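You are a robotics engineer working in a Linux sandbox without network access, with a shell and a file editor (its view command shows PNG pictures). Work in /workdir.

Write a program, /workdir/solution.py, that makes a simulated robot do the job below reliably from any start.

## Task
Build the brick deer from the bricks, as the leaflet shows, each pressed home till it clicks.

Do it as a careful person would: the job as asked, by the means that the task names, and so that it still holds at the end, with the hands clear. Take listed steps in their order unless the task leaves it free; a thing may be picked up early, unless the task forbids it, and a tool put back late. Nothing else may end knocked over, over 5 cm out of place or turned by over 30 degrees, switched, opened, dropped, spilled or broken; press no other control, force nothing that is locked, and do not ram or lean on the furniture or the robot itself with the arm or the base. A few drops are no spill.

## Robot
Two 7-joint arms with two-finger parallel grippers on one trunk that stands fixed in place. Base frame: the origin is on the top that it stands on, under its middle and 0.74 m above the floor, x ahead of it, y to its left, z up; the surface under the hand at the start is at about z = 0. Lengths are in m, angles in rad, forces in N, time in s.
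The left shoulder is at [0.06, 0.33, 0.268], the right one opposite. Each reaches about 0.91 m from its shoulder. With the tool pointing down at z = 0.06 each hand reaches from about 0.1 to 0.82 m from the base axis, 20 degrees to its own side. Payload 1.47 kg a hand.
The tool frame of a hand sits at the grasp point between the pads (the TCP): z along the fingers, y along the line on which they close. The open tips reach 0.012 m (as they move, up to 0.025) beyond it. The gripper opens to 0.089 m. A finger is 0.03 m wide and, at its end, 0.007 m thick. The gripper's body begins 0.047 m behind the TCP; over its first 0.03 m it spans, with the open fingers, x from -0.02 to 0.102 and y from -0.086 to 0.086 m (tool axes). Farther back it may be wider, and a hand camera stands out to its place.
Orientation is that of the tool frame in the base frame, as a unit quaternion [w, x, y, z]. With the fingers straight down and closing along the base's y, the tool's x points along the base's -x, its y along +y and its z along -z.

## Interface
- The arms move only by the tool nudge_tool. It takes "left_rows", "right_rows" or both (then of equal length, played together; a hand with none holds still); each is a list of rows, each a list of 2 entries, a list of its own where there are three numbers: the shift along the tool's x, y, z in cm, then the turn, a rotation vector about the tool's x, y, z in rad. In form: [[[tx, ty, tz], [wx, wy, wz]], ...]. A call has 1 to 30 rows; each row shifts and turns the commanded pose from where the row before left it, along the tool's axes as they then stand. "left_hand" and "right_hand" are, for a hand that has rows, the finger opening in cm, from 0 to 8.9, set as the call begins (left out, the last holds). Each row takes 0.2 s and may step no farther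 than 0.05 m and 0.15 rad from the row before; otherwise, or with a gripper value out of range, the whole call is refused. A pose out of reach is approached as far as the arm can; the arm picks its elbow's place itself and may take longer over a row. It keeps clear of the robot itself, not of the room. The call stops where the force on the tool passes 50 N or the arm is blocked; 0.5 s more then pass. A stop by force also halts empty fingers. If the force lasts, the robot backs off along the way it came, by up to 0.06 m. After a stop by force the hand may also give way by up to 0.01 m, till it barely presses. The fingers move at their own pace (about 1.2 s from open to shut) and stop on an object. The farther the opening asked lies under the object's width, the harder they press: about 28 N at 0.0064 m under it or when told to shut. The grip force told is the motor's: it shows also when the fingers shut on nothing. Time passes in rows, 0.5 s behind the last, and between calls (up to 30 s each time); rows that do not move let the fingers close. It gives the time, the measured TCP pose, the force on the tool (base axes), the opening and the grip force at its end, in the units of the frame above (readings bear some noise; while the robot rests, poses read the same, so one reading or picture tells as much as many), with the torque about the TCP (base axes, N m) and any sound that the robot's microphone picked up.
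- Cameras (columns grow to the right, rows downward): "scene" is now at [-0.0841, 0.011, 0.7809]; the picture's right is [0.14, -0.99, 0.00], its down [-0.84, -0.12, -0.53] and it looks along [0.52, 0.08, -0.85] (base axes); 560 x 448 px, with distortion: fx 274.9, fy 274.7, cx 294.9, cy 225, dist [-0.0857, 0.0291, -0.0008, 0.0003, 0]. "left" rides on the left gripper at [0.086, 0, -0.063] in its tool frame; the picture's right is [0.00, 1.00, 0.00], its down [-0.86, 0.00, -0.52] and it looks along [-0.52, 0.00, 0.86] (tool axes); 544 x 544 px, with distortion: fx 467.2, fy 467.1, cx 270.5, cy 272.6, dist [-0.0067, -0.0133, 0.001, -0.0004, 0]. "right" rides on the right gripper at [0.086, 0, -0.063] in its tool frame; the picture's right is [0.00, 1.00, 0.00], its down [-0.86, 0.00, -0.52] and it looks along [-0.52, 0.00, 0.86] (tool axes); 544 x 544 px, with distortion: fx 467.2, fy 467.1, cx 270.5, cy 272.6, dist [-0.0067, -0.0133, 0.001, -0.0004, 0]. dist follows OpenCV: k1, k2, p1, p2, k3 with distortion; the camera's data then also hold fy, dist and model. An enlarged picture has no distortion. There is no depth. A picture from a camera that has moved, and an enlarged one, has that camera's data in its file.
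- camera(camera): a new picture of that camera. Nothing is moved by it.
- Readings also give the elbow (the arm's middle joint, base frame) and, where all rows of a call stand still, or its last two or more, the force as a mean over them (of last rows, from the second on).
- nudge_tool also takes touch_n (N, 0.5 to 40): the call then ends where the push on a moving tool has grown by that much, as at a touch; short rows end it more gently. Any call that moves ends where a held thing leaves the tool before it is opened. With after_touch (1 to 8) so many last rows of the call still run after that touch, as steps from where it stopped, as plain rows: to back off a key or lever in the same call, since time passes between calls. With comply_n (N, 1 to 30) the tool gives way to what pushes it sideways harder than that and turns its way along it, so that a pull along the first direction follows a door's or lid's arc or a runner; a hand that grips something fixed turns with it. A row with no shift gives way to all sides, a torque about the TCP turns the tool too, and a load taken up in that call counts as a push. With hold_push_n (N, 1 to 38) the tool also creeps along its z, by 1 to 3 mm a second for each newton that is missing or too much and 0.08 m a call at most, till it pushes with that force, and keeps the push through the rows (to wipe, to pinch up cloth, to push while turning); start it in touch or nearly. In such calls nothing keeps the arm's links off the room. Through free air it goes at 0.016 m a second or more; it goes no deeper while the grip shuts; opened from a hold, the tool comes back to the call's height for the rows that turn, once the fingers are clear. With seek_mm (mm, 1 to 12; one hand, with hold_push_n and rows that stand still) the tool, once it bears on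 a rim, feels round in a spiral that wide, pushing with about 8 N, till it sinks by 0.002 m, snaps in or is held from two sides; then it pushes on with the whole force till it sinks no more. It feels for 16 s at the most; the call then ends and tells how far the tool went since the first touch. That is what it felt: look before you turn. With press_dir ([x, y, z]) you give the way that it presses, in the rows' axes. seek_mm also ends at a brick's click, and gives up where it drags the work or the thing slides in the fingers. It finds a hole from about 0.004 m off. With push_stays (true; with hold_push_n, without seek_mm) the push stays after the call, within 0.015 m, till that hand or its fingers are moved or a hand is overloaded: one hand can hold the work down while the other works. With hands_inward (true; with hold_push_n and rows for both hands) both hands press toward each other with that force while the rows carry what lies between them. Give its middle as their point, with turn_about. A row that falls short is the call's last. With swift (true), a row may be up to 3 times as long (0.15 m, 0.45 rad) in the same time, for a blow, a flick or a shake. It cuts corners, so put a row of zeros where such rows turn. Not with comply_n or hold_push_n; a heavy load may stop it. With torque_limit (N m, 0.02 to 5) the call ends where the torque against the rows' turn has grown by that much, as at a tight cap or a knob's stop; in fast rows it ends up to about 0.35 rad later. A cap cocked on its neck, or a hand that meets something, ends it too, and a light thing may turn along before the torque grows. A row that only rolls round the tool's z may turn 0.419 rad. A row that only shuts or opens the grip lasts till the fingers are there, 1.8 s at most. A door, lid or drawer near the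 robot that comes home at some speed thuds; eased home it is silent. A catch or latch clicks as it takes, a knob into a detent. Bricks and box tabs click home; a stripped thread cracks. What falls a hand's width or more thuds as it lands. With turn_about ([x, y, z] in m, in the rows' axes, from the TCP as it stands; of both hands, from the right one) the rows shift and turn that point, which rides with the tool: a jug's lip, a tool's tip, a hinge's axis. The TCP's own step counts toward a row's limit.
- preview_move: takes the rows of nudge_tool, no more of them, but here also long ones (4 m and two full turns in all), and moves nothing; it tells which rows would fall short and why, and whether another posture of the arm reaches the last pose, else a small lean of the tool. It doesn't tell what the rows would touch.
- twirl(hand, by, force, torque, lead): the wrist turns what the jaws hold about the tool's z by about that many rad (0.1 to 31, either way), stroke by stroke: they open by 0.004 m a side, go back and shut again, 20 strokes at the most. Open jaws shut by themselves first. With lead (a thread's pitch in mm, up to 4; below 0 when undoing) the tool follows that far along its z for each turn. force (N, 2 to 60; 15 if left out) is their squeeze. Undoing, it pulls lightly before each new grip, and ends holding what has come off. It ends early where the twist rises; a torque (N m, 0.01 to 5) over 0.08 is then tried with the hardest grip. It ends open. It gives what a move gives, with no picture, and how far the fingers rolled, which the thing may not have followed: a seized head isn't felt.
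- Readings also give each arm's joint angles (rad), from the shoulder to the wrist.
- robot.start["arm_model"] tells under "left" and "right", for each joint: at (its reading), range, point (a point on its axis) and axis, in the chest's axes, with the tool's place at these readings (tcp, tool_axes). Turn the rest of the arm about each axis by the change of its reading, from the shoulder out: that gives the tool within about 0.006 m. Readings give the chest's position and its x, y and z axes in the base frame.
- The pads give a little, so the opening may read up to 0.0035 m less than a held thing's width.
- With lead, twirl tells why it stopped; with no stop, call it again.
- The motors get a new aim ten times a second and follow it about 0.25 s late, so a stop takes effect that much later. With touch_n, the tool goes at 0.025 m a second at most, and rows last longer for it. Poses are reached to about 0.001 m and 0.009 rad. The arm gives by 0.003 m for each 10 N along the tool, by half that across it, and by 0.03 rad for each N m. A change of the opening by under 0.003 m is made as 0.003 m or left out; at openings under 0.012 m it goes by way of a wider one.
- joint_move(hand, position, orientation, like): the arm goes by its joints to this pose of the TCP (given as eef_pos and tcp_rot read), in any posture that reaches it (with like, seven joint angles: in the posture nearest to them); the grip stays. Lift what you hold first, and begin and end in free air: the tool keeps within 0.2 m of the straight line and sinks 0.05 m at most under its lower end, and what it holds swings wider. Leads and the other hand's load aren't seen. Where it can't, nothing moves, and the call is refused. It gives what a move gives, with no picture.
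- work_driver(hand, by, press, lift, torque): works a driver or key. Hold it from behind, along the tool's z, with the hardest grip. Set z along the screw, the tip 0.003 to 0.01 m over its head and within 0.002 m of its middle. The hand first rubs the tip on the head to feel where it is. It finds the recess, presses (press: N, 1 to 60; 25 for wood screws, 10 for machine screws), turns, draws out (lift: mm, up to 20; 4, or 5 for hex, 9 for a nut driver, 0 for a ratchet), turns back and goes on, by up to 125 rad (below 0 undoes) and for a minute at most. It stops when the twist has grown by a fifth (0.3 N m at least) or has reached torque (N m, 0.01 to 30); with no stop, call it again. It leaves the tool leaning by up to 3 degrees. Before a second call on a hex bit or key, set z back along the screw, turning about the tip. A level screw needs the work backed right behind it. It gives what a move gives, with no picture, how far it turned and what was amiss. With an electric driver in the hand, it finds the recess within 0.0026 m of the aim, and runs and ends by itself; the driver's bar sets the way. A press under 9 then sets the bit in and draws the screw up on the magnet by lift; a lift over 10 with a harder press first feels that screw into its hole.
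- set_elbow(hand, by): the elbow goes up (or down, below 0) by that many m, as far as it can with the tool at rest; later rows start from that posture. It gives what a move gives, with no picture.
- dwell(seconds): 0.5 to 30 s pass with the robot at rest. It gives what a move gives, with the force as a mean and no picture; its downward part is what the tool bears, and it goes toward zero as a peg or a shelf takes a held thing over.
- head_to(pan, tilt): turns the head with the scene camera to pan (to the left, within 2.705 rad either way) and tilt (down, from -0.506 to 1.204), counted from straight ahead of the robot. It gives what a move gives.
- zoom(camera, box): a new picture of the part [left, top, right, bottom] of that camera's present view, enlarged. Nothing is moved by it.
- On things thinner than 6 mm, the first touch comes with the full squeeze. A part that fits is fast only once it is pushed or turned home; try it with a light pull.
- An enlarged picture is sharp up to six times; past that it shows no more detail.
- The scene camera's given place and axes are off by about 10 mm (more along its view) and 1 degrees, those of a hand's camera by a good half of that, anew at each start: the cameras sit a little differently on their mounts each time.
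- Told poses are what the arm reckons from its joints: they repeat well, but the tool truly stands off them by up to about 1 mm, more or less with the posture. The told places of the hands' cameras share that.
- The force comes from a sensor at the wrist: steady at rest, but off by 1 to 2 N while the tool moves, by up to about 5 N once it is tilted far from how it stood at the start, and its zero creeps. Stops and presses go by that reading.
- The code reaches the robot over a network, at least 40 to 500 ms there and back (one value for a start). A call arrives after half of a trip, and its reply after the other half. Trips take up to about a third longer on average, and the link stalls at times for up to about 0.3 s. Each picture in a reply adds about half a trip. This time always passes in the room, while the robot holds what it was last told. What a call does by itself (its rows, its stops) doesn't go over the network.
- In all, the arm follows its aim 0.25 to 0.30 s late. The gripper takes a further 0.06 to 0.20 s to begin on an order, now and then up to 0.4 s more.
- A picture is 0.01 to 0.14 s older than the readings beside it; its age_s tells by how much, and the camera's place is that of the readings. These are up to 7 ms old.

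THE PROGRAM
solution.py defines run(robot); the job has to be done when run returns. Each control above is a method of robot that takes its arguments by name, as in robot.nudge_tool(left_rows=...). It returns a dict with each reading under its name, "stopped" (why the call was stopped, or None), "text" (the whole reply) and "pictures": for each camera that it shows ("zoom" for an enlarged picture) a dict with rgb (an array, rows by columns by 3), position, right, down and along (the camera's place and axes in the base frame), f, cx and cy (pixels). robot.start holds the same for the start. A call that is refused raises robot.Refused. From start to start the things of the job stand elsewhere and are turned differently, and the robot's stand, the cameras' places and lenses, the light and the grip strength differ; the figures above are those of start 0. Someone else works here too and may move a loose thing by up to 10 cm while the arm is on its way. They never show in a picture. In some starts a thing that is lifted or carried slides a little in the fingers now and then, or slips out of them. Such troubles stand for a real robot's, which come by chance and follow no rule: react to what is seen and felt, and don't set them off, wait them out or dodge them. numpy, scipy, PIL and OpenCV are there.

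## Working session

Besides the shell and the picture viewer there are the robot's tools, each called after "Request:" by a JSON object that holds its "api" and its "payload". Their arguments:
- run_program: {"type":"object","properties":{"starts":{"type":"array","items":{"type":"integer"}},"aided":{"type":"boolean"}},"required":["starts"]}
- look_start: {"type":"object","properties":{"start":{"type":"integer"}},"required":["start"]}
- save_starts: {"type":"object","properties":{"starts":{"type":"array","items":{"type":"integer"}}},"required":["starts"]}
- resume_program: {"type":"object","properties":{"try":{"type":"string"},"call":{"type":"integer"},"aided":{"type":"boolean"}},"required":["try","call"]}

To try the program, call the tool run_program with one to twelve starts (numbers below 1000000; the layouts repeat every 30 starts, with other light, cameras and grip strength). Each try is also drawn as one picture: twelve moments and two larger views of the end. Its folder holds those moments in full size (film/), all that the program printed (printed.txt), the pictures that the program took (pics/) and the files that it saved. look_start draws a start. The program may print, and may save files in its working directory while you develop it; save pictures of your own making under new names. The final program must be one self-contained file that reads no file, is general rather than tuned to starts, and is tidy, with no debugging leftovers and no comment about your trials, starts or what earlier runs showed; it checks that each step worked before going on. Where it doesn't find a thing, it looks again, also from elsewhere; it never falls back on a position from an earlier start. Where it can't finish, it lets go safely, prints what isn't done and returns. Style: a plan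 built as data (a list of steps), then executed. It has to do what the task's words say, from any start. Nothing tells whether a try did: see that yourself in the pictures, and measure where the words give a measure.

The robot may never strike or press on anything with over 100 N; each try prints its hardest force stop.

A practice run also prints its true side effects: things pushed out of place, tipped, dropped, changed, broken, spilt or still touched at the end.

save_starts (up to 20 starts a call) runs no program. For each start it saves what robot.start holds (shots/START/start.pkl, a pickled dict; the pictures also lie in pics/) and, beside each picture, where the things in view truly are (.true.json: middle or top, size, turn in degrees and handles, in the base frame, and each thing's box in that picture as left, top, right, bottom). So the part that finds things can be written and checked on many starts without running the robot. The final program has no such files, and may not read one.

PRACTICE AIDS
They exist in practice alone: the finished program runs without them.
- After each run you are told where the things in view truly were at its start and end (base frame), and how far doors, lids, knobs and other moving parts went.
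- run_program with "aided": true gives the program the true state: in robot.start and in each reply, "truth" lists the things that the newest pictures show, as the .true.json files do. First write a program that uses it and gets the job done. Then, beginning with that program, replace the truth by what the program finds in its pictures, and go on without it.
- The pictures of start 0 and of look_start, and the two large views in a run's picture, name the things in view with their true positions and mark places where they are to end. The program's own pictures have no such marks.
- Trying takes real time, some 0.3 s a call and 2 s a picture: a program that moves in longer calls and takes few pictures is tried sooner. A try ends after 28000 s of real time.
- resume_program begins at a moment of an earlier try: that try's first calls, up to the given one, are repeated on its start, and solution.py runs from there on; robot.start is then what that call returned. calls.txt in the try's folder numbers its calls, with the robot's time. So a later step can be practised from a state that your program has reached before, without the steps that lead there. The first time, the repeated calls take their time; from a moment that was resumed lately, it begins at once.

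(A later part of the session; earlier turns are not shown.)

Request:
{"api": "run_program", "payload": {"starts": [180,181,182,183,184,185,186,187,188,189,190,191]}}

```text
start 180: the program ran to its end; ended at 1219 s after 768 calls; force stops 0; side effects: none; picture: runs/047_start180/film.png
truly, at the start (base frame, m): green base plate middle [0.468, 0.031, 0.005], turned 8.0 degrees; black two-by-two brick middle [0.276, 0.102, 0.012], turned -90.0 degrees; black two-by-two brick middle [0.648, 0.003, 0.012], turned 15.0 degrees; brown two-by-two brick middle [0.197, 0.099, 0.012], turned -179.0 degrees; brown two-by-two brick middle [0.838, -0.197, 0.012], turned 128.0 degrees; brown two-by-six brick middle [0.212, -0.011, 0.012], turned 40.0 degrees; white two-by-two sloped brick middle [0.635, 0.242, 0.012], turned -117.0 degrees; white two-by-two brick middle [0.675, -0.059, 0.012], turned -5.0 degrees; brown two-by-two brick middle [0.614, -0.115, 0.012], turned -20.0 degrees; brown two-by-three brick middle [0.757, -0.084, 0.012], turned -57.0 degrees; brown two-by-four building plate middle [0.5, -0.116, 0.005], turned -19.0 degrees; beige one-by-two brick middle [0.735, -0.012, 0.012], turned -51.0 degrees; beige one-by-two brick middle [0.455, 0.172, 0.012], turned 44.0 degrees; beige one-by-four building plate middle [0.403, -0.161, 0.005], turned 116.0 degrees; beige one-by-four building plate middle [0.743, 0.126, 0.005], turned -24.0 degrees; leaflet middle [0.434, -0.35, 0.133], turned 178.0 degrees
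truly, at the end (base frame, m): green base plate middle [0.458, 0.028, 0.005], turned 11.0 degrees; black two-by-two brick middle [0.489, 0.034, 0.018], turned 101.0 degrees; black two-by-two brick middle [0.426, 0.022, 0.018], turned 101.0 degrees; brown two-by-two brick middle [0.426, 0.022, 0.037], turned -169.0 degrees; brown two-by-two brick middle [0.489, 0.034, 0.095], turned -80.0 degrees; brown two-by-six brick middle [0.458, 0.028, 0.057], turned 11.0 degrees; white two-by-two sloped brick middle [0.426, 0.022, 0.076], turned 11.0 degrees; white two-by-two brick middle [0.489, 0.034, 0.076], turned 10.0 degrees; brown two-by-two brick middle [0.489, 0.034, 0.037], turned 11.0 degrees; brown two-by-three brick middle [0.497, 0.036, 0.114], turned -170.0 degrees; brown two-by-four building plate middle [0.489, 0.034, 0.127], turned -80.0 degrees; beige one-by-two brick middle [0.494, 0.011, 0.14], turned 11.0 degrees; beige one-by-two brick middle [0.485, 0.058, 0.14], turned -170.0 degrees; beige one-by-four building plate middle [0.485, 0.058, 0.152], turned 10.0 degrees; beige one-by-four building plate middle [0.494, 0.011, 0.153], turned -170.0 degrees
neck: the right hand was stopped on its way down
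neck: the brick is not in the left hand
The deer is built.

start 181: the program ran to its end; ended at 1341 s after 705 calls; force stops 0; side effects: none; picture: runs/047_start181/film.png
truly, at the start (base frame, m): green base plate middle [0.673, 0.157, 0.005], turned -64.0 degrees; black two-by-two brick middle [0.33, 0.251, 0.012], turned 72.0 degrees; black two-by-two brick middle [0.797, 0.154, 0.012], turned 112.0 degrees; brown two-by-two brick middle [0.514, -0.085, 0.012], turned 27.0 degrees; brown two-by-two brick middle [0.843, -0.051, 0.012], turned 58.0 degrees; brown two-by-six brick middle [0.358, -0.061, 0.012], turned -166.0 degrees; white two-by-two sloped brick middle [0.454, -0.045, 0.012], turned -179.0 degrees; white two-by-two brick middle [0.586, -0.07, 0.012], turned 119.0 degrees; brown two-by-two brick middle [0.75, 0.014, 0.012], turned 67.0 degrees; brown two-by-three brick middle [0.653, -0.184, 0.012], turned 148.0 degrees; brown two-by-four building plate middle [0.221, -0.019, 0.005], turned -43.0 degrees; beige one-by-two brick middle [0.642, -0.067, 0.012], turned -94.0 degrees; beige one-by-two brick middle [0.612, 0.03, 0.012], turned 15.0 degrees; beige one-by-four building plate middle [0.379, 0.032, 0.005], turned -68.0 degrees; beige one-by-four building plate middle [0.715, -0.075, 0.005], turned 66.0 degrees; leaflet middle [0.63, -0.348, 0.133], turned 176.0 degrees
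truly, at the end (base frame, m): green base plate middle [0.657, 0.162, 0.005], turned -63.0 degrees; black two-by-two brick middle [0.642, 0.19, 0.018], turned -153.0 degrees; black two-by-two brick middle [0.671, 0.133, 0.018], turned 27.0 degrees; brown two-by-two brick middle [0.671, 0.133, 0.037], turned 27.0 degrees; brown two-by-two brick middle [0.641, 0.19, 0.095], turned -153.0 degrees; brown two-by-six brick middle [0.656, 0.162, 0.057], turned 117.0 degrees; white two-by-two sloped brick middle [0.671, 0.133, 0.076], turned 117.0 degrees; white two-by-two brick middle [0.642, 0.19, 0.076], turned -153.0 degrees; brown two-by-two brick middle [0.642, 0.19, 0.037], turned 27.0 degrees; brown two-by-three brick middle [0.638, 0.197, 0.114], turned -63.0 degrees; brown two-by-four building plate middle [0.641, 0.19, 0.127], turned 27.0 degrees; beige one-by-two brick middle [0.62, 0.179, 0.14], turned 117.0 degrees; beige one-by-two brick middle [0.662, 0.201, 0.14], turned -63.0 degrees; beige one-by-four building plate middle [0.662, 0.201, 0.153], turned -63.0 degrees; beige one-by-four building plate middle [0.62, 0.179, 0.153], turned -63.0 degrees
The deer is built.

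start 182: the program ran to its end; ended at 1262 s after 696 calls; force stops 0; side effects: none; picture: runs/047_start182/film.png
truly, at the start (base frame, m): green base plate middle [0.383, -0.16, 0.005], turned -158.0 degrees; black two-by-two brick middle [0.767, -0.128, 0.012], turned -64.0 degrees; black two-by-two brick middle [0.365, 0.126, 0.012], turned -140.0 degrees; brown two-by-two brick middle [0.441, 0.082, 0.012], turned 16.0 degrees; brown two-by-two brick middle [0.286, 0.051, 0.012], turned 71.0 degrees; brown two-by-six brick middle [0.559, 0.028, 0.012], turned -28.0 degrees; white two-by-two sloped brick middle [0.345, 0.065, 0.012], turned 85.0 degrees; white two-by-two brick middle [0.396, 0.009, 0.012], turned -173.0 degrees; brown two-by-two brick middle [0.163, 0.016, 0.012], turned -167.0 degrees; brown two-by-three brick middle [0.197, -0.244, 0.012], turned -138.0 degrees; brown two-by-four building plate middle [0.316, -0.035, 0.005], turned -71.0 degrees; beige one-by-two brick middle [0.206, 0.192, 0.012], turned 115.0 degrees; beige one-by-two brick middle [0.592, -0.146, 0.012], turned -52.0 degrees; beige one-by-four building plate middle [0.656, -0.003, 0.005], turned -48.0 degrees; beige one-by-four building plate middle [0.112, 0.159, 0.005], turned 67.0 degrees; leaflet middle [0.388, 0.343, 0.133], turned 2.0 degrees
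truly, at the end (base frame, m): green base plate middle [0.372, -0.157, 0.005], turned -158.0 degrees; black two-by-two brick middle [0.402, -0.145, 0.018], turned -158.0 degrees; black two-by-two brick middle [0.343, -0.169, 0.018], turned 112.0 degrees; brown two-by-two brick middle [0.343, -0.169, 0.037], turned 112.0 degrees; brown two-by-two brick middle [0.402, -0.145, 0.037], turned 112.0 degrees; brown two-by-six brick middle [0.372, -0.157, 0.057], turned 22.0 degrees; white two-by-two sloped brick middle [0.342, -0.169, 0.076], turned 22.0 degrees; white two-by-two brick middle [0.402, -0.145, 0.076], turned -158.0 degrees; brown two-by-two brick middle [0.402, -0.145, 0.095], turned -158.0 degrees; brown two-by-three brick middle [0.409, -0.141, 0.114], turned -158.0 degrees; brown two-by-four building plate middle [0.402, -0.144, 0.127], turned -68.0 degrees; beige one-by-two brick middle [0.392, -0.122, 0.14], turned -158.0 degrees; beige one-by-two brick middle [0.411, -0.167, 0.14], turned -158.0 degrees; beige one-by-four building plate middle [0.411, -0.167, 0.153], turned 22.0 degrees; beige one-by-four building plate middle [0.392, -0.122, 0.153], turned -158.0 degrees
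hind hoof: the black 2x2 is not where it was
The deer is built.

start 183: the program ran to its end; ended at 1036 s after 698 calls; force stops 0; side effects: none; picture: runs/047_start183/film.png
truly, at the start (base frame, m): green base plate middle [0.522, 0.064, 0.005], turned 95.0 degrees; black two-by-two brick middle [0.306, -0.108, 0.012], turned 91.0 degrees; black two-by-two brick middle [0.707, -0.019, 0.012], turned -150.0 degrees; brown two-by-two brick middle [0.353, 0.263, 0.012], turned -179.0 degrees; brown two-by-two brick middle [0.669, -0.088, 0.012], turned 144.0 degrees; brown two-by-six brick middle [0.12, 0.097, 0.012], turned 101.0 degrees; white two-by-two sloped brick middle [0.502, -0.127, 0.012], turned 57.0 degrees; white two-by-two brick middle [0.395, -0.178, 0.012], turned -128.0 degrees; brown two-by-two brick middle [0.694, 0.198, 0.012], turned 92.0 degrees; brown two-by-three brick middle [0.733, -0.178, 0.012], turned -4.0 degrees; brown two-by-four building plate middle [0.322, 0.071, 0.005], turned 48.0 degrees; beige one-by-two brick middle [0.808, -0.136, 0.012], turned -142.0 degrees; beige one-by-two brick middle [0.425, 0.039, 0.012], turned 155.0 degrees; beige one-by-four building plate middle [0.609, 0.154, 0.005], turned 95.0 degrees; beige one-by-four building plate middle [0.593, -0.109, 0.005], turned -62.0 degrees; leaflet middle [0.545, -0.338, 0.133], turned -179.0 degrees
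truly, at the end (base frame, m): green base plate middle [0.506, 0.068, 0.005], turned 95.0 degrees; black two-by-two brick middle [0.503, 0.1, 0.018], turned 95.0 degrees; black two-by-two brick middle [0.509, 0.036, 0.018], turned 95.0 degrees; brown two-by-two brick middle [0.503, 0.1, 0.037], turned -175.0 degrees; brown two-by-two brick middle [0.509, 0.036, 0.037], turned 5.0 degrees; brown two-by-six brick middle [0.506, 0.068, 0.057], turned 95.0 degrees; white two-by-two sloped brick middle [0.509, 0.036, 0.076], turned 95.0 degrees; white two-by-two brick middle [0.503, 0.1, 0.076], turned -85.0 degrees; brown two-by-two brick middle [0.503, 0.1, 0.095], turned 95.0 degrees; brown two-by-three brick middle [0.502, 0.107, 0.114], turned 95.0 degrees; brown two-by-four building plate middle [0.503, 0.099, 0.127], turned -175.0 degrees; beige one-by-two brick middle [0.479, 0.097, 0.14], turned -85.0 degrees; beige one-by-two brick middle [0.527, 0.101, 0.14], turned -85.0 degrees; beige one-by-four building plate middle [0.479, 0.097, 0.153], turned 95.0 degrees; beige one-by-four building plate middle [0.527, 0.101, 0.153], turned 95.0 degrees
front hoof: the brick is not in the left hand
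The deer is built.

start 184: the program ran to its end; ended at 1059 s after 695 calls; force stops 0; side effects: none; picture: runs/047_start184/film.png
truly, at the start (base frame, m): green base plate middle [0.55, -0.066, 0.005], turned 83.0 degrees; black two-by-two brick middle [0.335, -0.007, 0.012], turned 7.0 degrees; black two-by-two brick middle [0.745, -0.203, 0.012], turned 52.0 degrees; brown two-by-two brick middle [0.32, -0.188, 0.012], turned 83.0 degrees; brown two-by-two brick middle [0.661, -0.18, 0.012], turned -133.0 degrees; brown two-by-six brick middle [0.152, -0.075, 0.012], turned -31.0 degrees; white two-by-two sloped brick middle [0.771, -0.078, 0.012], turned -33.0 degrees; white two-by-two brick middle [0.712, 0.215, 0.012], turned -167.0 degrees; brown two-by-two brick middle [0.737, 0.0, 0.012], turned 24.0 degrees; brown two-by-three brick middle [0.687, 0.118, 0.012], turned 67.0 degrees; brown two-by-four building plate middle [0.443, 0.164, 0.005], turned -2.0 degrees; beige one-by-two brick middle [0.764, 0.055, 0.012], turned -19.0 degrees; beige one-by-two brick middle [0.485, 0.063, 0.012], turned 7.0 degrees; beige one-by-four building plate middle [0.225, 0.191, 0.005], turned -84.0 degrees; beige one-by-four building plate middle [0.406, 0.113, 0.005], turned 175.0 degrees; leaflet middle [0.463, -0.34, 0.133], turned -174.0 degrees
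truly, at the end (base frame, m): green base plate middle [0.535, -0.069, 0.005], turned 85.0 degrees; black two-by-two brick middle [0.538, -0.037, 0.018], turned -5.0 degrees; black two-by-two brick middle [0.532, -0.101, 0.018], turned 175.0 degrees; brown two-by-two brick middle [0.532, -0.101, 0.037], turned -5.0 degrees; brown two-by-two brick middle [0.538, -0.037, 0.037], turned 85.0 degrees; brown two-by-six brick middle [0.535, -0.069, 0.057], turned -95.0 degrees; white two-by-two sloped brick middle [0.532, -0.101, 0.076], turned 85.0 degrees; white two-by-two brick middle [0.537, -0.037, 0.076], turned -95.0 degrees; brown two-by-two brick middle [0.537, -0.037, 0.095], turned -95.0 degrees; brown two-by-three brick middle [0.538, -0.029, 0.114], turned 85.0 degrees; brown two-by-four building plate middle [0.537, -0.037, 0.127], turned -5.0 degrees; beige one-by-two brick middle [0.513, -0.035, 0.14], turned -95.0 degrees; beige one-by-two brick middle [0.561, -0.039, 0.14], turned 85.0 degrees; beige one-by-four building plate middle [0.513, -0.035, 0.153], turned 85.0 degrees; beige one-by-four building plate middle [0.561, -0.039, 0.153], turned -95.0 degrees
The deer is built.

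start 185: the program ran to its end; ended at 1051 s after 710 calls; force stops 0; side effects: none; picture: runs/047_start185/film.png
truly, at the start (base frame, m): green base plate middle [0.477, -0.175, 0.005], turned 59.0 degrees; black two-by-two brick middle [0.398, -0.037, 0.012], turned -20.0 degrees; black two-by-two brick middle [0.364, 0.04, 0.012], turned 156.0 degrees; brown two-by-two brick middle [0.42, 0.09, 0.012], turned -169.0 degrees; brown two-by-two brick middle [0.247, 0.048, 0.012], turned 79.0 degrees; brown two-by-six brick middle [0.783, -0.003, 0.012], turned -15.0 degrees; white two-by-two sloped brick middle [0.615, -0.003, 0.012], turned -36.0 degrees; white two-by-two brick middle [0.161, 0.165, 0.012], turned 127.0 degrees; brown two-by-two brick middle [0.404, 0.169, 0.012], turned -75.0 degrees; brown two-by-three brick middle [0.292, -0.082, 0.012], turned -135.0 degrees; brown two-by-four building plate middle [0.245, 0.132, 0.005], turned -126.0 degrees; beige one-by-two brick middle [0.105, -0.038, 0.012], turned -118.0 degrees; beige one-by-two brick middle [0.607, -0.18, 0.012], turned 17.0 degrees; beige one-by-four building plate middle [0.623, -0.11, 0.005], turned 147.0 degrees; beige one-by-four building plate middle [0.18, -0.1, 0.005], turned 66.0 degrees; leaflet middle [0.418, 0.337, 0.133], turned -1.0 degrees
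truly, at the end (base frame, m): green base plate middle [0.466, -0.178, 0.005], turned 59.0 degrees; black two-by-two brick middle [0.449, -0.205, 0.018], turned 149.0 degrees; black two-by-two brick middle [0.482, -0.15, 0.018], turned -31.0 degrees; brown two-by-two brick middle [0.482, -0.15, 0.037], turned -121.0 degrees; brown two-by-two brick middle [0.449, -0.205, 0.037], turned 59.0 degrees; brown two-by-six brick middle [0.466, -0.178, 0.057], turned 59.0 degrees; white two-by-two sloped brick middle [0.449, -0.205, 0.076], turned 59.0 degrees; white two-by-two brick middle [0.482, -0.15, 0.076], turned -31.0 degrees; brown two-by-two brick middle [0.482, -0.15, 0.095], turned -121.0 degrees; brown two-by-three brick middle [0.486, -0.143, 0.114], turned -121.0 degrees; brown two-by-four building plate middle [0.482, -0.15, 0.127], turned 149.0 degrees; beige one-by-two brick middle [0.461, -0.138, 0.14], turned 59.0 degrees; beige one-by-two brick middle [0.502, -0.162, 0.14], turned 59.0 degrees; beige one-by-four building plate middle [0.502, -0.162, 0.153], turned 59.0 degrees; beige one-by-four building plate middle [0.461, -0.138, 0.152], turned -121.0 degrees
The deer is built.

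start 186: the program ran to its end; ended at 1252 s after 739 calls; force stops 0; side effects: none; picture: runs/047_start186/film.png
truly, at the start (base frame, m): green base plate middle [0.449, 0.006, 0.005], turned -2.0 degrees; black two-by-two brick middle [0.452, 0.1, 0.012], turned -164.0 degrees; black two-by-two brick middle [0.202, -0.24, 0.012], turned 140.0 degrees; brown two-by-two brick middle [0.605, -0.063, 0.012], turned -86.0 degrees; brown two-by-two brick middle [0.106, 0.191, 0.012], turned -21.0 degrees; brown two-by-six brick middle [0.691, -0.02, 0.012], turned 126.0 degrees; white two-by-two sloped brick middle [0.02, -0.116, 0.012], turned -102.0 degrees; white two-by-two brick middle [0.309, 0.048, 0.012], turned -19.0 degrees; brown two-by-two brick middle [0.158, -0.091, 0.012], turned 99.0 degrees; brown two-by-three brick middle [0.296, 0.132, 0.012], turned 35.0 degrees; brown two-by-four building plate middle [0.793, -0.018, 0.005], turned -45.0 degrees; beige one-by-two brick middle [0.343, -0.174, 0.012], turned 47.0 degrees; beige one-by-two brick middle [0.593, -0.248, 0.012], turned 50.0 degrees; beige one-by-four building plate middle [0.521, -0.188, 0.005], turned -142.0 degrees; beige one-by-four building plate middle [0.466, -0.106, 0.005], turned -73.0 degrees; leaflet middle [0.421, 0.302, 0.133], turned -3.0 degrees
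truly, at the end (base frame, m): green base plate middle [0.435, -0.002, 0.005], turned -2.0 degrees; black two-by-two brick middle [0.466, -0.003, 0.018], turned -92.0 degrees; black two-by-two brick middle [0.403, -0.001, 0.018], turned 88.0 degrees; brown two-by-two brick middle [0.466, -0.003, 0.037], turned -92.0 degrees; brown two-by-two brick middle [0.402, -0.001, 0.095], turned 177.0 degrees; brown two-by-six brick middle [0.435, -0.002, 0.057], turned 178.0 degrees; white two-by-two sloped brick middle [0.466, -0.003, 0.076], turned 178.0 degrees; white two-by-two brick middle [0.403, -0.001, 0.076], turned -2.0 degrees; brown two-by-two brick middle [0.403, -0.001, 0.037], turned 178.0 degrees; brown two-by-three brick middle [0.394, 0.0, 0.114], turned 177.0 degrees; brown two-by-four building plate middle [0.402, -0.001, 0.127], turned 87.0 degrees; beige one-by-two brick middle [0.401, -0.025, 0.14], turned 177.0 degrees; beige one-by-two brick middle [0.403, 0.023, 0.14], turned 177.0 degrees; beige one-by-four building plate middle [0.401, -0.025, 0.152], turned 177.0 degrees; beige one-by-four building plate middle [0.403, 0.023, 0.153], turned -2.0 degrees
front leg: the brown 2x2 is not where it was
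The deer is built.

start 187: the program ran to its end; ended at 1044 s after 716 calls; force stops 0; side effects: none; picture: runs/047_start187/film.png
truly, at the start (base frame, m): green base plate middle [0.471, -0.024, 0.005], turned -14.0 degrees; black two-by-two brick middle [0.481, 0.128, 0.012], turned 50.0 degrees; black two-by-two brick middle [0.004, 0.174, 0.012], turned 94.0 degrees; brown two-by-two brick middle [0.551, 0.08, 0.012], turned -90.0 degrees; brown two-by-two brick middle [0.122, -0.225, 0.012], turned -144.0 degrees; brown two-by-six brick middle [0.642, 0.134, 0.012], turned 94.0 degrees; white two-by-two sloped brick middle [0.288, 0.079, 0.012], turned 114.0 degrees; white two-by-two brick middle [0.286, -0.056, 0.012], turned 31.0 degrees; brown two-by-two brick middle [0.153, 0.092, 0.012], turned 120.0 degrees; brown two-by-three brick middle [0.152, 0.215, 0.012], turned 50.0 degrees; brown two-by-four building plate middle [0.611, -0.017, 0.005], turned -141.0 degrees; beige one-by-two brick middle [0.174, -0.18, 0.012], turned 177.0 degrees; beige one-by-two brick middle [0.521, -0.168, 0.012], turned 125.0 degrees; beige one-by-four building plate middle [0.457, -0.202, 0.005], turned 7.0 degrees; beige one-by-four building plate middle [0.273, 0.011, 0.005], turned 29.0 degrees; leaflet middle [0.451, 0.329, 0.133], turned -4.0 degrees
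truly, at the end (base frame, m): green base plate middle [0.458, -0.022, 0.005], turned -14.0 degrees; black two-by-two brick middle [0.489, -0.03, 0.018], turned 166.0 degrees; black two-by-two brick middle [0.427, -0.014, 0.018], turned -104.0 degrees; brown two-by-two brick middle [0.489, -0.029, 0.037], turned -15.0 degrees; brown two-by-two brick middle [0.427, -0.013, 0.095], turned 75.0 degrees; brown two-by-six brick middle [0.458, -0.021, 0.057], turned 166.0 degrees; white two-by-two sloped brick middle [0.489, -0.029, 0.076], turned 166.0 degrees; white two-by-two brick middle [0.427, -0.013, 0.076], turned 76.0 degrees; brown two-by-two brick middle [0.427, -0.014, 0.037], turned -104.0 degrees; brown two-by-three brick middle [0.42, -0.011, 0.114], turned -15.0 degrees; brown two-by-four building plate middle [0.427, -0.013, 0.127], turned -105.0 degrees; beige one-by-two brick middle [0.421, -0.037, 0.14], turned -14.0 degrees; beige one-by-two brick middle [0.433, 0.01, 0.14], turned 165.0 degrees; beige one-by-four building plate middle [0.433, 0.01, 0.153], turned 165.0 degrees; beige one-by-four building plate middle [0.421, -0.036, 0.153], turned -14.0 degrees
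The deer is built.

start 188: the program ran to its end; ended at 1331 s after 866 calls; force stops 0; side effects: none; picture: runs/047_start188/film.png
truly, at the start (base frame, m): green base plate middle [0.283, 0.035, 0.005], turned -88.0 degrees; black two-by-two brick middle [0.162, 0.038, 0.012], turned -156.0 degrees; brown two-by-two brick middle [0.271, -0.157, 0.012], turned -74.0 degrees; brown two-by-two brick middle [0.184, 0.297, 0.012], turned 139.0 degrees; brown two-by-six brick middle [0.443, 0.057, 0.012], turned -83.0 degrees; white two-by-two sloped brick middle [0.544, 0.311, 0.012], turned -127.0 degrees; white two-by-two brick middle [0.381, 0.125, 0.012], turned -127.0 degrees; brown two-by-two brick middle [0.244, 0.321, 0.012], turned 37.0 degrees; brown two-by-three brick middle [0.387, 0.35, 0.012], turned -43.0 degrees; brown two-by-four building plate middle [0.359, -0.283, 0.005], turned 90.0 degrees; beige one-by-two brick middle [0.439, 0.147, 0.012], turned -141.0 degrees; beige one-by-two brick middle [0.124, -0.17, 0.012], turned 72.0 degrees; beige one-by-four building plate middle [0.182, -0.177, 0.005], turned -77.0 degrees; beige one-by-four building plate middle [0.172, 0.097, 0.005], turned 28.0 degrees; plastic cup middle [0.67, 0.53, 0.048], turned -90.0 degrees; leaflet middle [0.626, 0.049, 0.133], turned -79.0 degrees
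truly, at the end (base frame, m): green base plate middle [0.274, 0.034, 0.005], turned -88.0 degrees; black two-by-two brick middle [0.275, 0.002, 0.018], turned 92.0 degrees; black two-by-two brick middle [0.273, 0.066, 0.018], turned -178.0 degrees; brown two-by-two brick middle [0.275, 0.002, 0.037], turned 2.0 degrees; brown two-by-two brick middle [0.272, 0.066, 0.095], turned 92.0 degrees; brown two-by-six brick middle [0.274, 0.034, 0.057], turned 92.0 degrees; white two-by-two sloped brick middle [0.275, 0.002, 0.076], turned 92.0 degrees; white two-by-two brick middle [0.272, 0.066, 0.076], turned 2.0 degrees; brown two-by-two brick middle [0.273, 0.066, 0.037], turned 92.0 degrees; brown two-by-three brick middle [0.272, 0.074, 0.114], turned 92.0 degrees; brown two-by-four building plate middle [0.272, 0.066, 0.127], turned 2.0 degrees; beige one-by-two brick middle [0.296, 0.067, 0.14], turned -88.0 degrees; beige one-by-two brick middle [0.248, 0.065, 0.14], turned 92.0 degrees; beige one-by-four building plate middle [0.248, 0.065, 0.153], turned 93.0 degrees; beige one-by-four building plate middle [0.296, 0.067, 0.153], turned -88.0 degrees
front hoof: the right hand was stopped on its way down
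front hoof: no hand can reach a black 2x2
neck: the brown 2x2 is not where it was
neck: the brown 2x2 is not where it was
The deer is built.

start 189: the program ran to its end; ended at 1751 s after 1129 calls; force stops 0; side effects: none; picture: runs/047_start189/film.png
truly, at the start (base frame, m): green base plate middle [0.288, -0.253, 0.005], turned 172.0 degrees; black two-by-two brick middle [0.417, -0.101, 0.012], turned 166.0 degrees; black two-by-two brick middle [0.165, -0.115, 0.012], turned -48.0 degrees; brown two-by-two brick middle [0.449, -0.373, 0.012], turned 56.0 degrees; brown two-by-two brick middle [0.169, 0.154, 0.012], turned -65.0 degrees; brown two-by-six brick middle [0.387, -0.484, 0.012], turned -84.0 degrees; white two-by-two sloped brick middle [0.061, 0.17, 0.012], turned 110.0 degrees; white two-by-two brick middle [0.185, 0.094, 0.012], turned -45.0 degrees; brown two-by-two brick middle [0.16, -0.014, 0.012], turned -36.0 degrees; brown two-by-three brick middle [0.11, 0.086, 0.012], turned -135.0 degrees; brown two-by-four building plate middle [0.051, -0.197, 0.005], turned -43.0 degrees; beige one-by-two brick middle [0.02, 0.119, 0.012], turned -139.0 degrees; beige one-by-two brick middle [0.461, -0.257, 0.012], turned -164.0 degrees; beige one-by-four building plate middle [0.465, -0.32, 0.005], turned 138.0 degrees; beige one-by-four building plate middle [-0.088, -0.148, 0.005], turned 116.0 degrees; leaflet middle [0.586, -0.04, 0.133], turned -42.0 degrees
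truly, at the end (base frame, m): green base plate middle [0.273, -0.254, 0.005], turned 172.0 degrees; black two-by-two brick middle [0.304, -0.259, 0.018], turned 83.0 degrees; black two-by-two brick middle [0.241, -0.25, 0.018], turned -7.0 degrees; brown two-by-two brick middle [0.241, -0.25, 0.037], turned 173.0 degrees; brown two-by-six brick middle [0.273, -0.255, 0.057], turned -8.0 degrees; white two-by-two sloped brick middle [0.304, -0.259, 0.076], turned 172.0 degrees; white two-by-two brick middle [0.241, -0.25, 0.076], turned -7.0 degrees; brown two-by-two brick middle [0.304, -0.259, 0.037], turned -98.0 degrees; brown two-by-three brick middle [0.233, -0.25, 0.114], turned -7.0 degrees; brown two-by-four building plate middle [0.241, -0.251, 0.127], turned -97.0 degrees; beige one-by-two brick middle [0.238, -0.274, 0.14], turned 173.0 degrees; beige one-by-two brick middle [0.244, -0.227, 0.14], turned 173.0 degrees; beige one-by-four building plate middle [0.244, -0.227, 0.153], turned -8.0 degrees; beige one-by-four building plate middle [0.238, -0.274, 0.153], turned -7.0 degrees
hind hoof: the left arm was stopped: stopped (left hand): the held thing left the tool; the commanded pose is now the measured one
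hind hoof: the left hand was stopped on its way down
hind hoof: the left hand was stopped on its way down
hind hoof: the left hand was stopped on its way down
hind hoof: the way down is not clear
tail: the left arm was stopped: stopped (left hand): the held thing left the tool; the commanded pose is now the measured one
The deer is built.

start 190: the program ran to its end; ended at 1032 s after 703 calls; force stops 0; side effects: none; picture: runs/047_start190/film.png
truly, at the start (base frame, m): green base plate middle [0.403, -0.14, 0.005], turned -168.0 degrees; black two-by-two brick middle [0.577, 0.044, 0.012], turned 169.0 degrees; black two-by-two brick middle [0.244, 0.009, 0.012], turned 120.0 degrees; brown two-by-two brick middle [0.712, -0.013, 0.012], turned 60.0 degrees; brown two-by-two brick middle [0.479, 0.066, 0.012], turned -175.0 degrees; brown two-by-six brick middle [0.644, 0.041, 0.012], turned -75.0 degrees; white two-by-two sloped brick middle [0.305, 0.012, 0.012], turned -14.0 degrees; white two-by-two brick middle [0.087, 0.021, 0.012], turned -65.0 degrees; brown two-by-two brick middle [0.395, -0.017, 0.012], turned -50.0 degrees; brown two-by-three brick middle [0.192, 0.152, 0.012], turned 126.0 degrees; brown two-by-four building plate middle [0.796, -0.139, 0.005], turned 110.0 degrees; beige one-by-two brick middle [0.306, 0.1, 0.012], turned -65.0 degrees; beige one-by-two brick middle [0.627, -0.162, 0.012], turned -8.0 degrees; beige one-by-four building plate middle [0.473, -0.033, 0.005], turned -178.0 degrees; beige one-by-four building plate middle [0.098, 0.181, 0.005], turned -110.0 degrees; leaflet middle [0.377, 0.353, 0.133], turned -3.0 degrees
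truly, at the end (base frame, m): green base plate middle [0.388, -0.145, 0.005], turned -168.0 degrees; black two-by-two brick middle [0.356, -0.152, 0.018], turned 102.0 degrees; black two-by-two brick middle [0.419, -0.139, 0.018], turned -78.0 degrees; brown two-by-two brick middle [0.419, -0.139, 0.095], turned -78.0 degrees; brown two-by-two brick middle [0.419, -0.139, 0.037], turned 102.0 degrees; brown two-by-six brick middle [0.388, -0.145, 0.057], turned -168.0 degrees; white two-by-two sloped brick middle [0.356, -0.152, 0.076], turned 12.0 degrees; white two-by-two brick middle [0.419, -0.139, 0.076], turned 12.0 degrees; brown two-by-two brick middle [0.356, -0.152, 0.037], turned -168.0 degrees; brown two-by-three brick middle [0.427, -0.137, 0.114], turned -168.0 degrees; brown two-by-four building plate middle [0.419, -0.138, 0.127], turned -78.0 degrees; beige one-by-two brick middle [0.424, -0.162, 0.14], turned 12.0 degrees; beige one-by-two brick middle [0.414, -0.115, 0.14], turned -168.0 degrees; beige one-by-four building plate middle [0.424, -0.162, 0.153], turned 12.0 degrees; beige one-by-four building plate middle [0.414, -0.115, 0.153], turned 12.0 degrees
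The deer is built.

start 191: the program ran to its end; ended at 1037 s after 677 calls; force stops 0; side effects: none; picture: runs/047_start191/film.png
truly, at the start (base frame, m): green base plate middle [0.371, -0.14, 0.005], turned 16.0 degrees; black two-by-two brick middle [0.464, 0.037, 0.012], turned -75.0 degrees; black two-by-two brick middle [0.765, -0.003, 0.012], turned 41.0 degrees; brown two-by-two brick middle [0.215, -0.078, 0.012], turned 143.0 degrees; brown two-by-two brick middle [0.586, 0.139, 0.012], turned 39.0 degrees; brown two-by-six brick middle [0.63, -0.033, 0.012], turned -96.0 degrees; white two-by-two sloped brick middle [0.754, -0.19, 0.012], turned -152.0 degrees; white two-by-two brick middle [0.579, 0.207, 0.012], turned -121.0 degrees; brown two-by-two brick middle [0.789, 0.099, 0.012], turned -157.0 degrees; brown two-by-three brick middle [0.782, -0.077, 0.012], turned -6.0 degrees; brown two-by-four building plate middle [0.366, 0.074, 0.005], turned -70.0 degrees; beige one-by-two brick middle [0.64, 0.243, 0.012], turned -96.0 degrees; beige one-by-two brick middle [0.201, 0.108, 0.012], turned 31.0 degrees; beige one-by-four building plate middle [0.394, -0.022, 0.005], turned 69.0 degrees; beige one-by-four building plate middle [0.525, 0.196, 0.005], turned 98.0 degrees; leaflet middle [0.484, -0.351, 0.133], turned 180.0 degrees
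truly, at the end (base frame, m): green base plate middle [0.361, -0.129, 0.005], turned 16.0 degrees; black two-by-two brick middle [0.33, -0.138, 0.018], turned -74.0 degrees; black two-by-two brick middle [0.392, -0.12, 0.018], turned 106.0 degrees; brown two-by-two brick middle [0.33, -0.138, 0.037], turned 106.0 degrees; brown two-by-two brick middle [0.392, -0.12, 0.037], turned -74.0 degrees; brown two-by-six brick middle [0.361, -0.129, 0.057], turned 16.0 degrees; white two-by-two sloped brick middle [0.33, -0.138, 0.076], turned 16.0 degrees; white two-by-two brick middle [0.392, -0.12, 0.076], turned -74.0 degrees; brown two-by-two brick middle [0.392, -0.12, 0.095], turned -74.0 degrees; brown two-by-three brick middle [0.399, -0.117, 0.114], turned -164.0 degrees; brown two-by-four building plate middle [0.392, -0.12, 0.127], turned -74.0 degrees; beige one-by-two brick middle [0.398, -0.143, 0.14], turned -164.0 degrees; beige one-by-two brick middle [0.385, -0.097, 0.14], turned 16.0 degrees; beige one-by-four building plate middle [0.385, -0.096, 0.153], turned -164.0 degrees; beige one-by-four building plate middle [0.398, -0.142, 0.153], turned 16.0 degrees
The deer is built.
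```

```bash
cd /workdir; md5sum solution.py final_047.py; ls runs/047_start189/film | tail -5; python3 - <<'E'
import cv2,glob,numpy as np
ims=[]
for s in range(180,192):
    fs=sorted(glob.glob(f'/workdir/runs/047_start{s}/pics/*.png'),key=lambda f:int(f.split('/')[-1].split('_')[0]))
    im=cv2.resize(cv2.imread(fs[-1]),(400,400)); im=cv2.convertScaleAbs(im,alpha=1.3); cv2.putText(im,str(s),(5,22),0,0.8,(0,255,255),2); ims.append(im)
cv2.imwrite('/tmp/ends.png',np.vstack([np.hstack(ims[k:k+4]) for k in range(0,12,4)]))
E
for s in 180 183 188 189; do echo "== $s"; cat runs/047_start$s/printed.txt | cut -c1-140; done
```

```text
e0d0a994557fa59d5d5ebc7aa0c3c01e  solution.py
e0d0a994557fa59d5d5ebc7aa0c3c01e  final_047.py
07_745s.png
08_920s.png
09_1135s.png
10_1472s.png
11_1751s.png
== 180
neck: the right hand was stopped on its way down
neck: the brick is not in the left hand
The deer is built.
== 183
front hoof: the brick is not in the left hand
The deer is built.
== 188
front hoof: the right hand was stopped on its way down
front hoof: no hand can reach a black 2x2
neck: the brown 2x2 is not where it was
neck: the brown 2x2 is not where it was
The deer is built.
== 189
hind hoof: the left arm was stopped: stopped (left hand): the held thing left the tool; the commanded pose is now the measured one
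hind hoof: the left hand was stopped on its way down
hind hoof: the left hand was stopped on its way down
hind hoof: the left hand was stopped on its way down
hind hoof: the way down is not clear
tail: the left arm was stopped: stopped (left hand): the held thing left the tool; the commanded pose is now the measured one
The deer is built.
```

View /workdir/runs/047_start189/film.png

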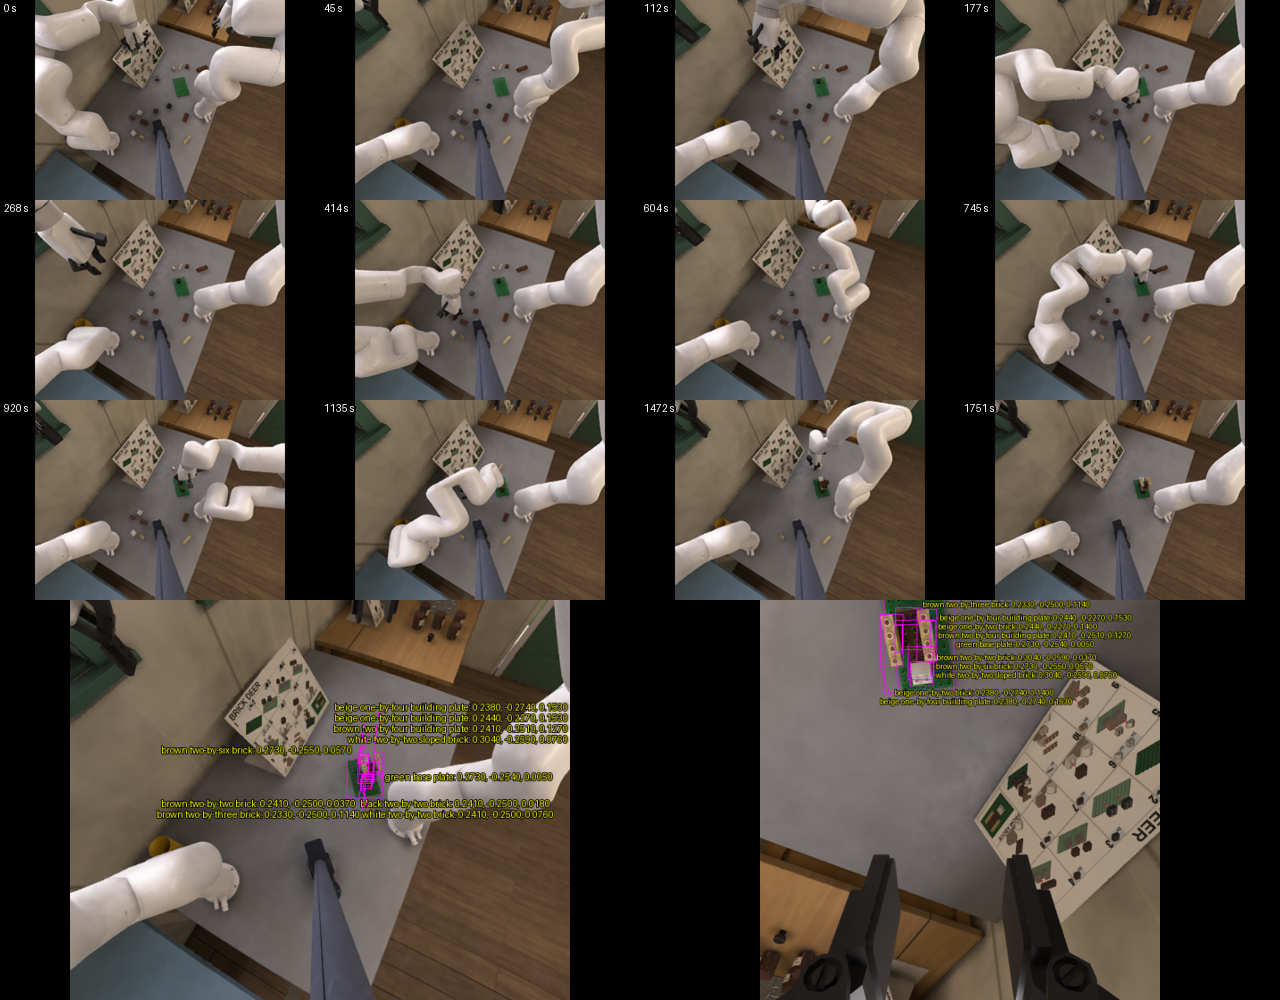

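View /tmp/ends.png

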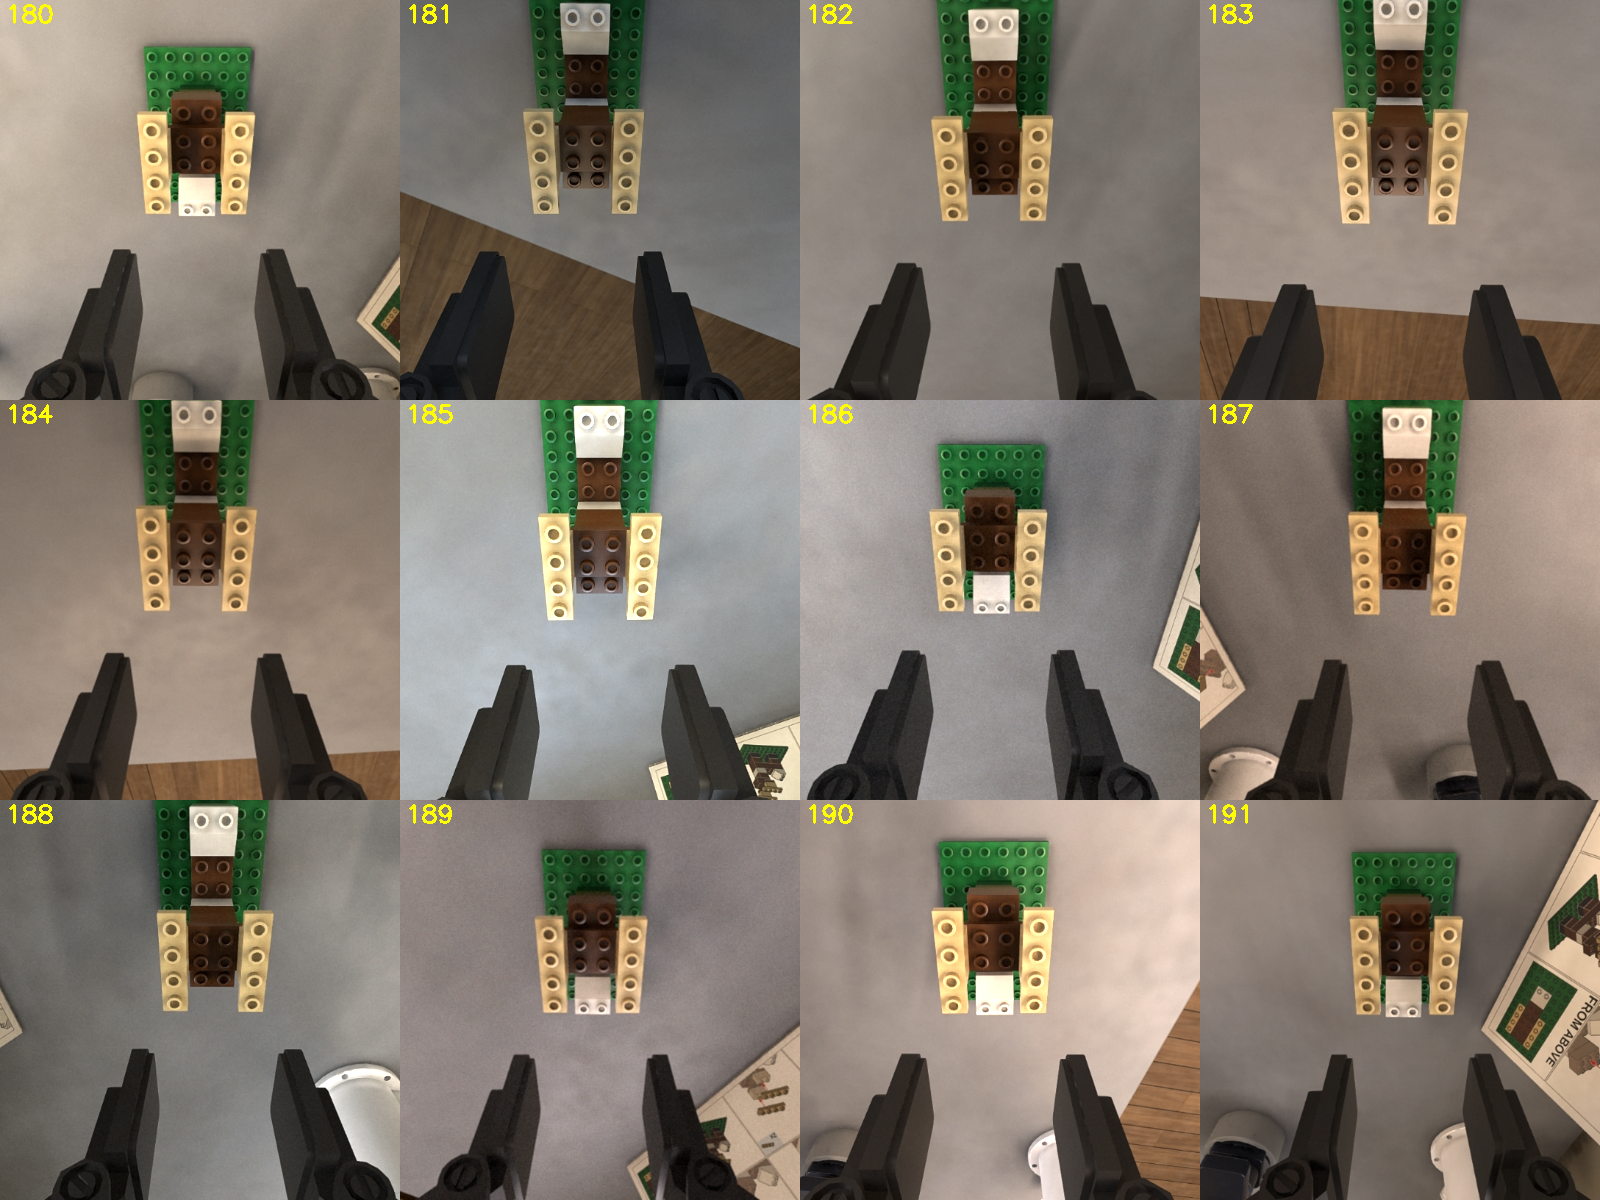

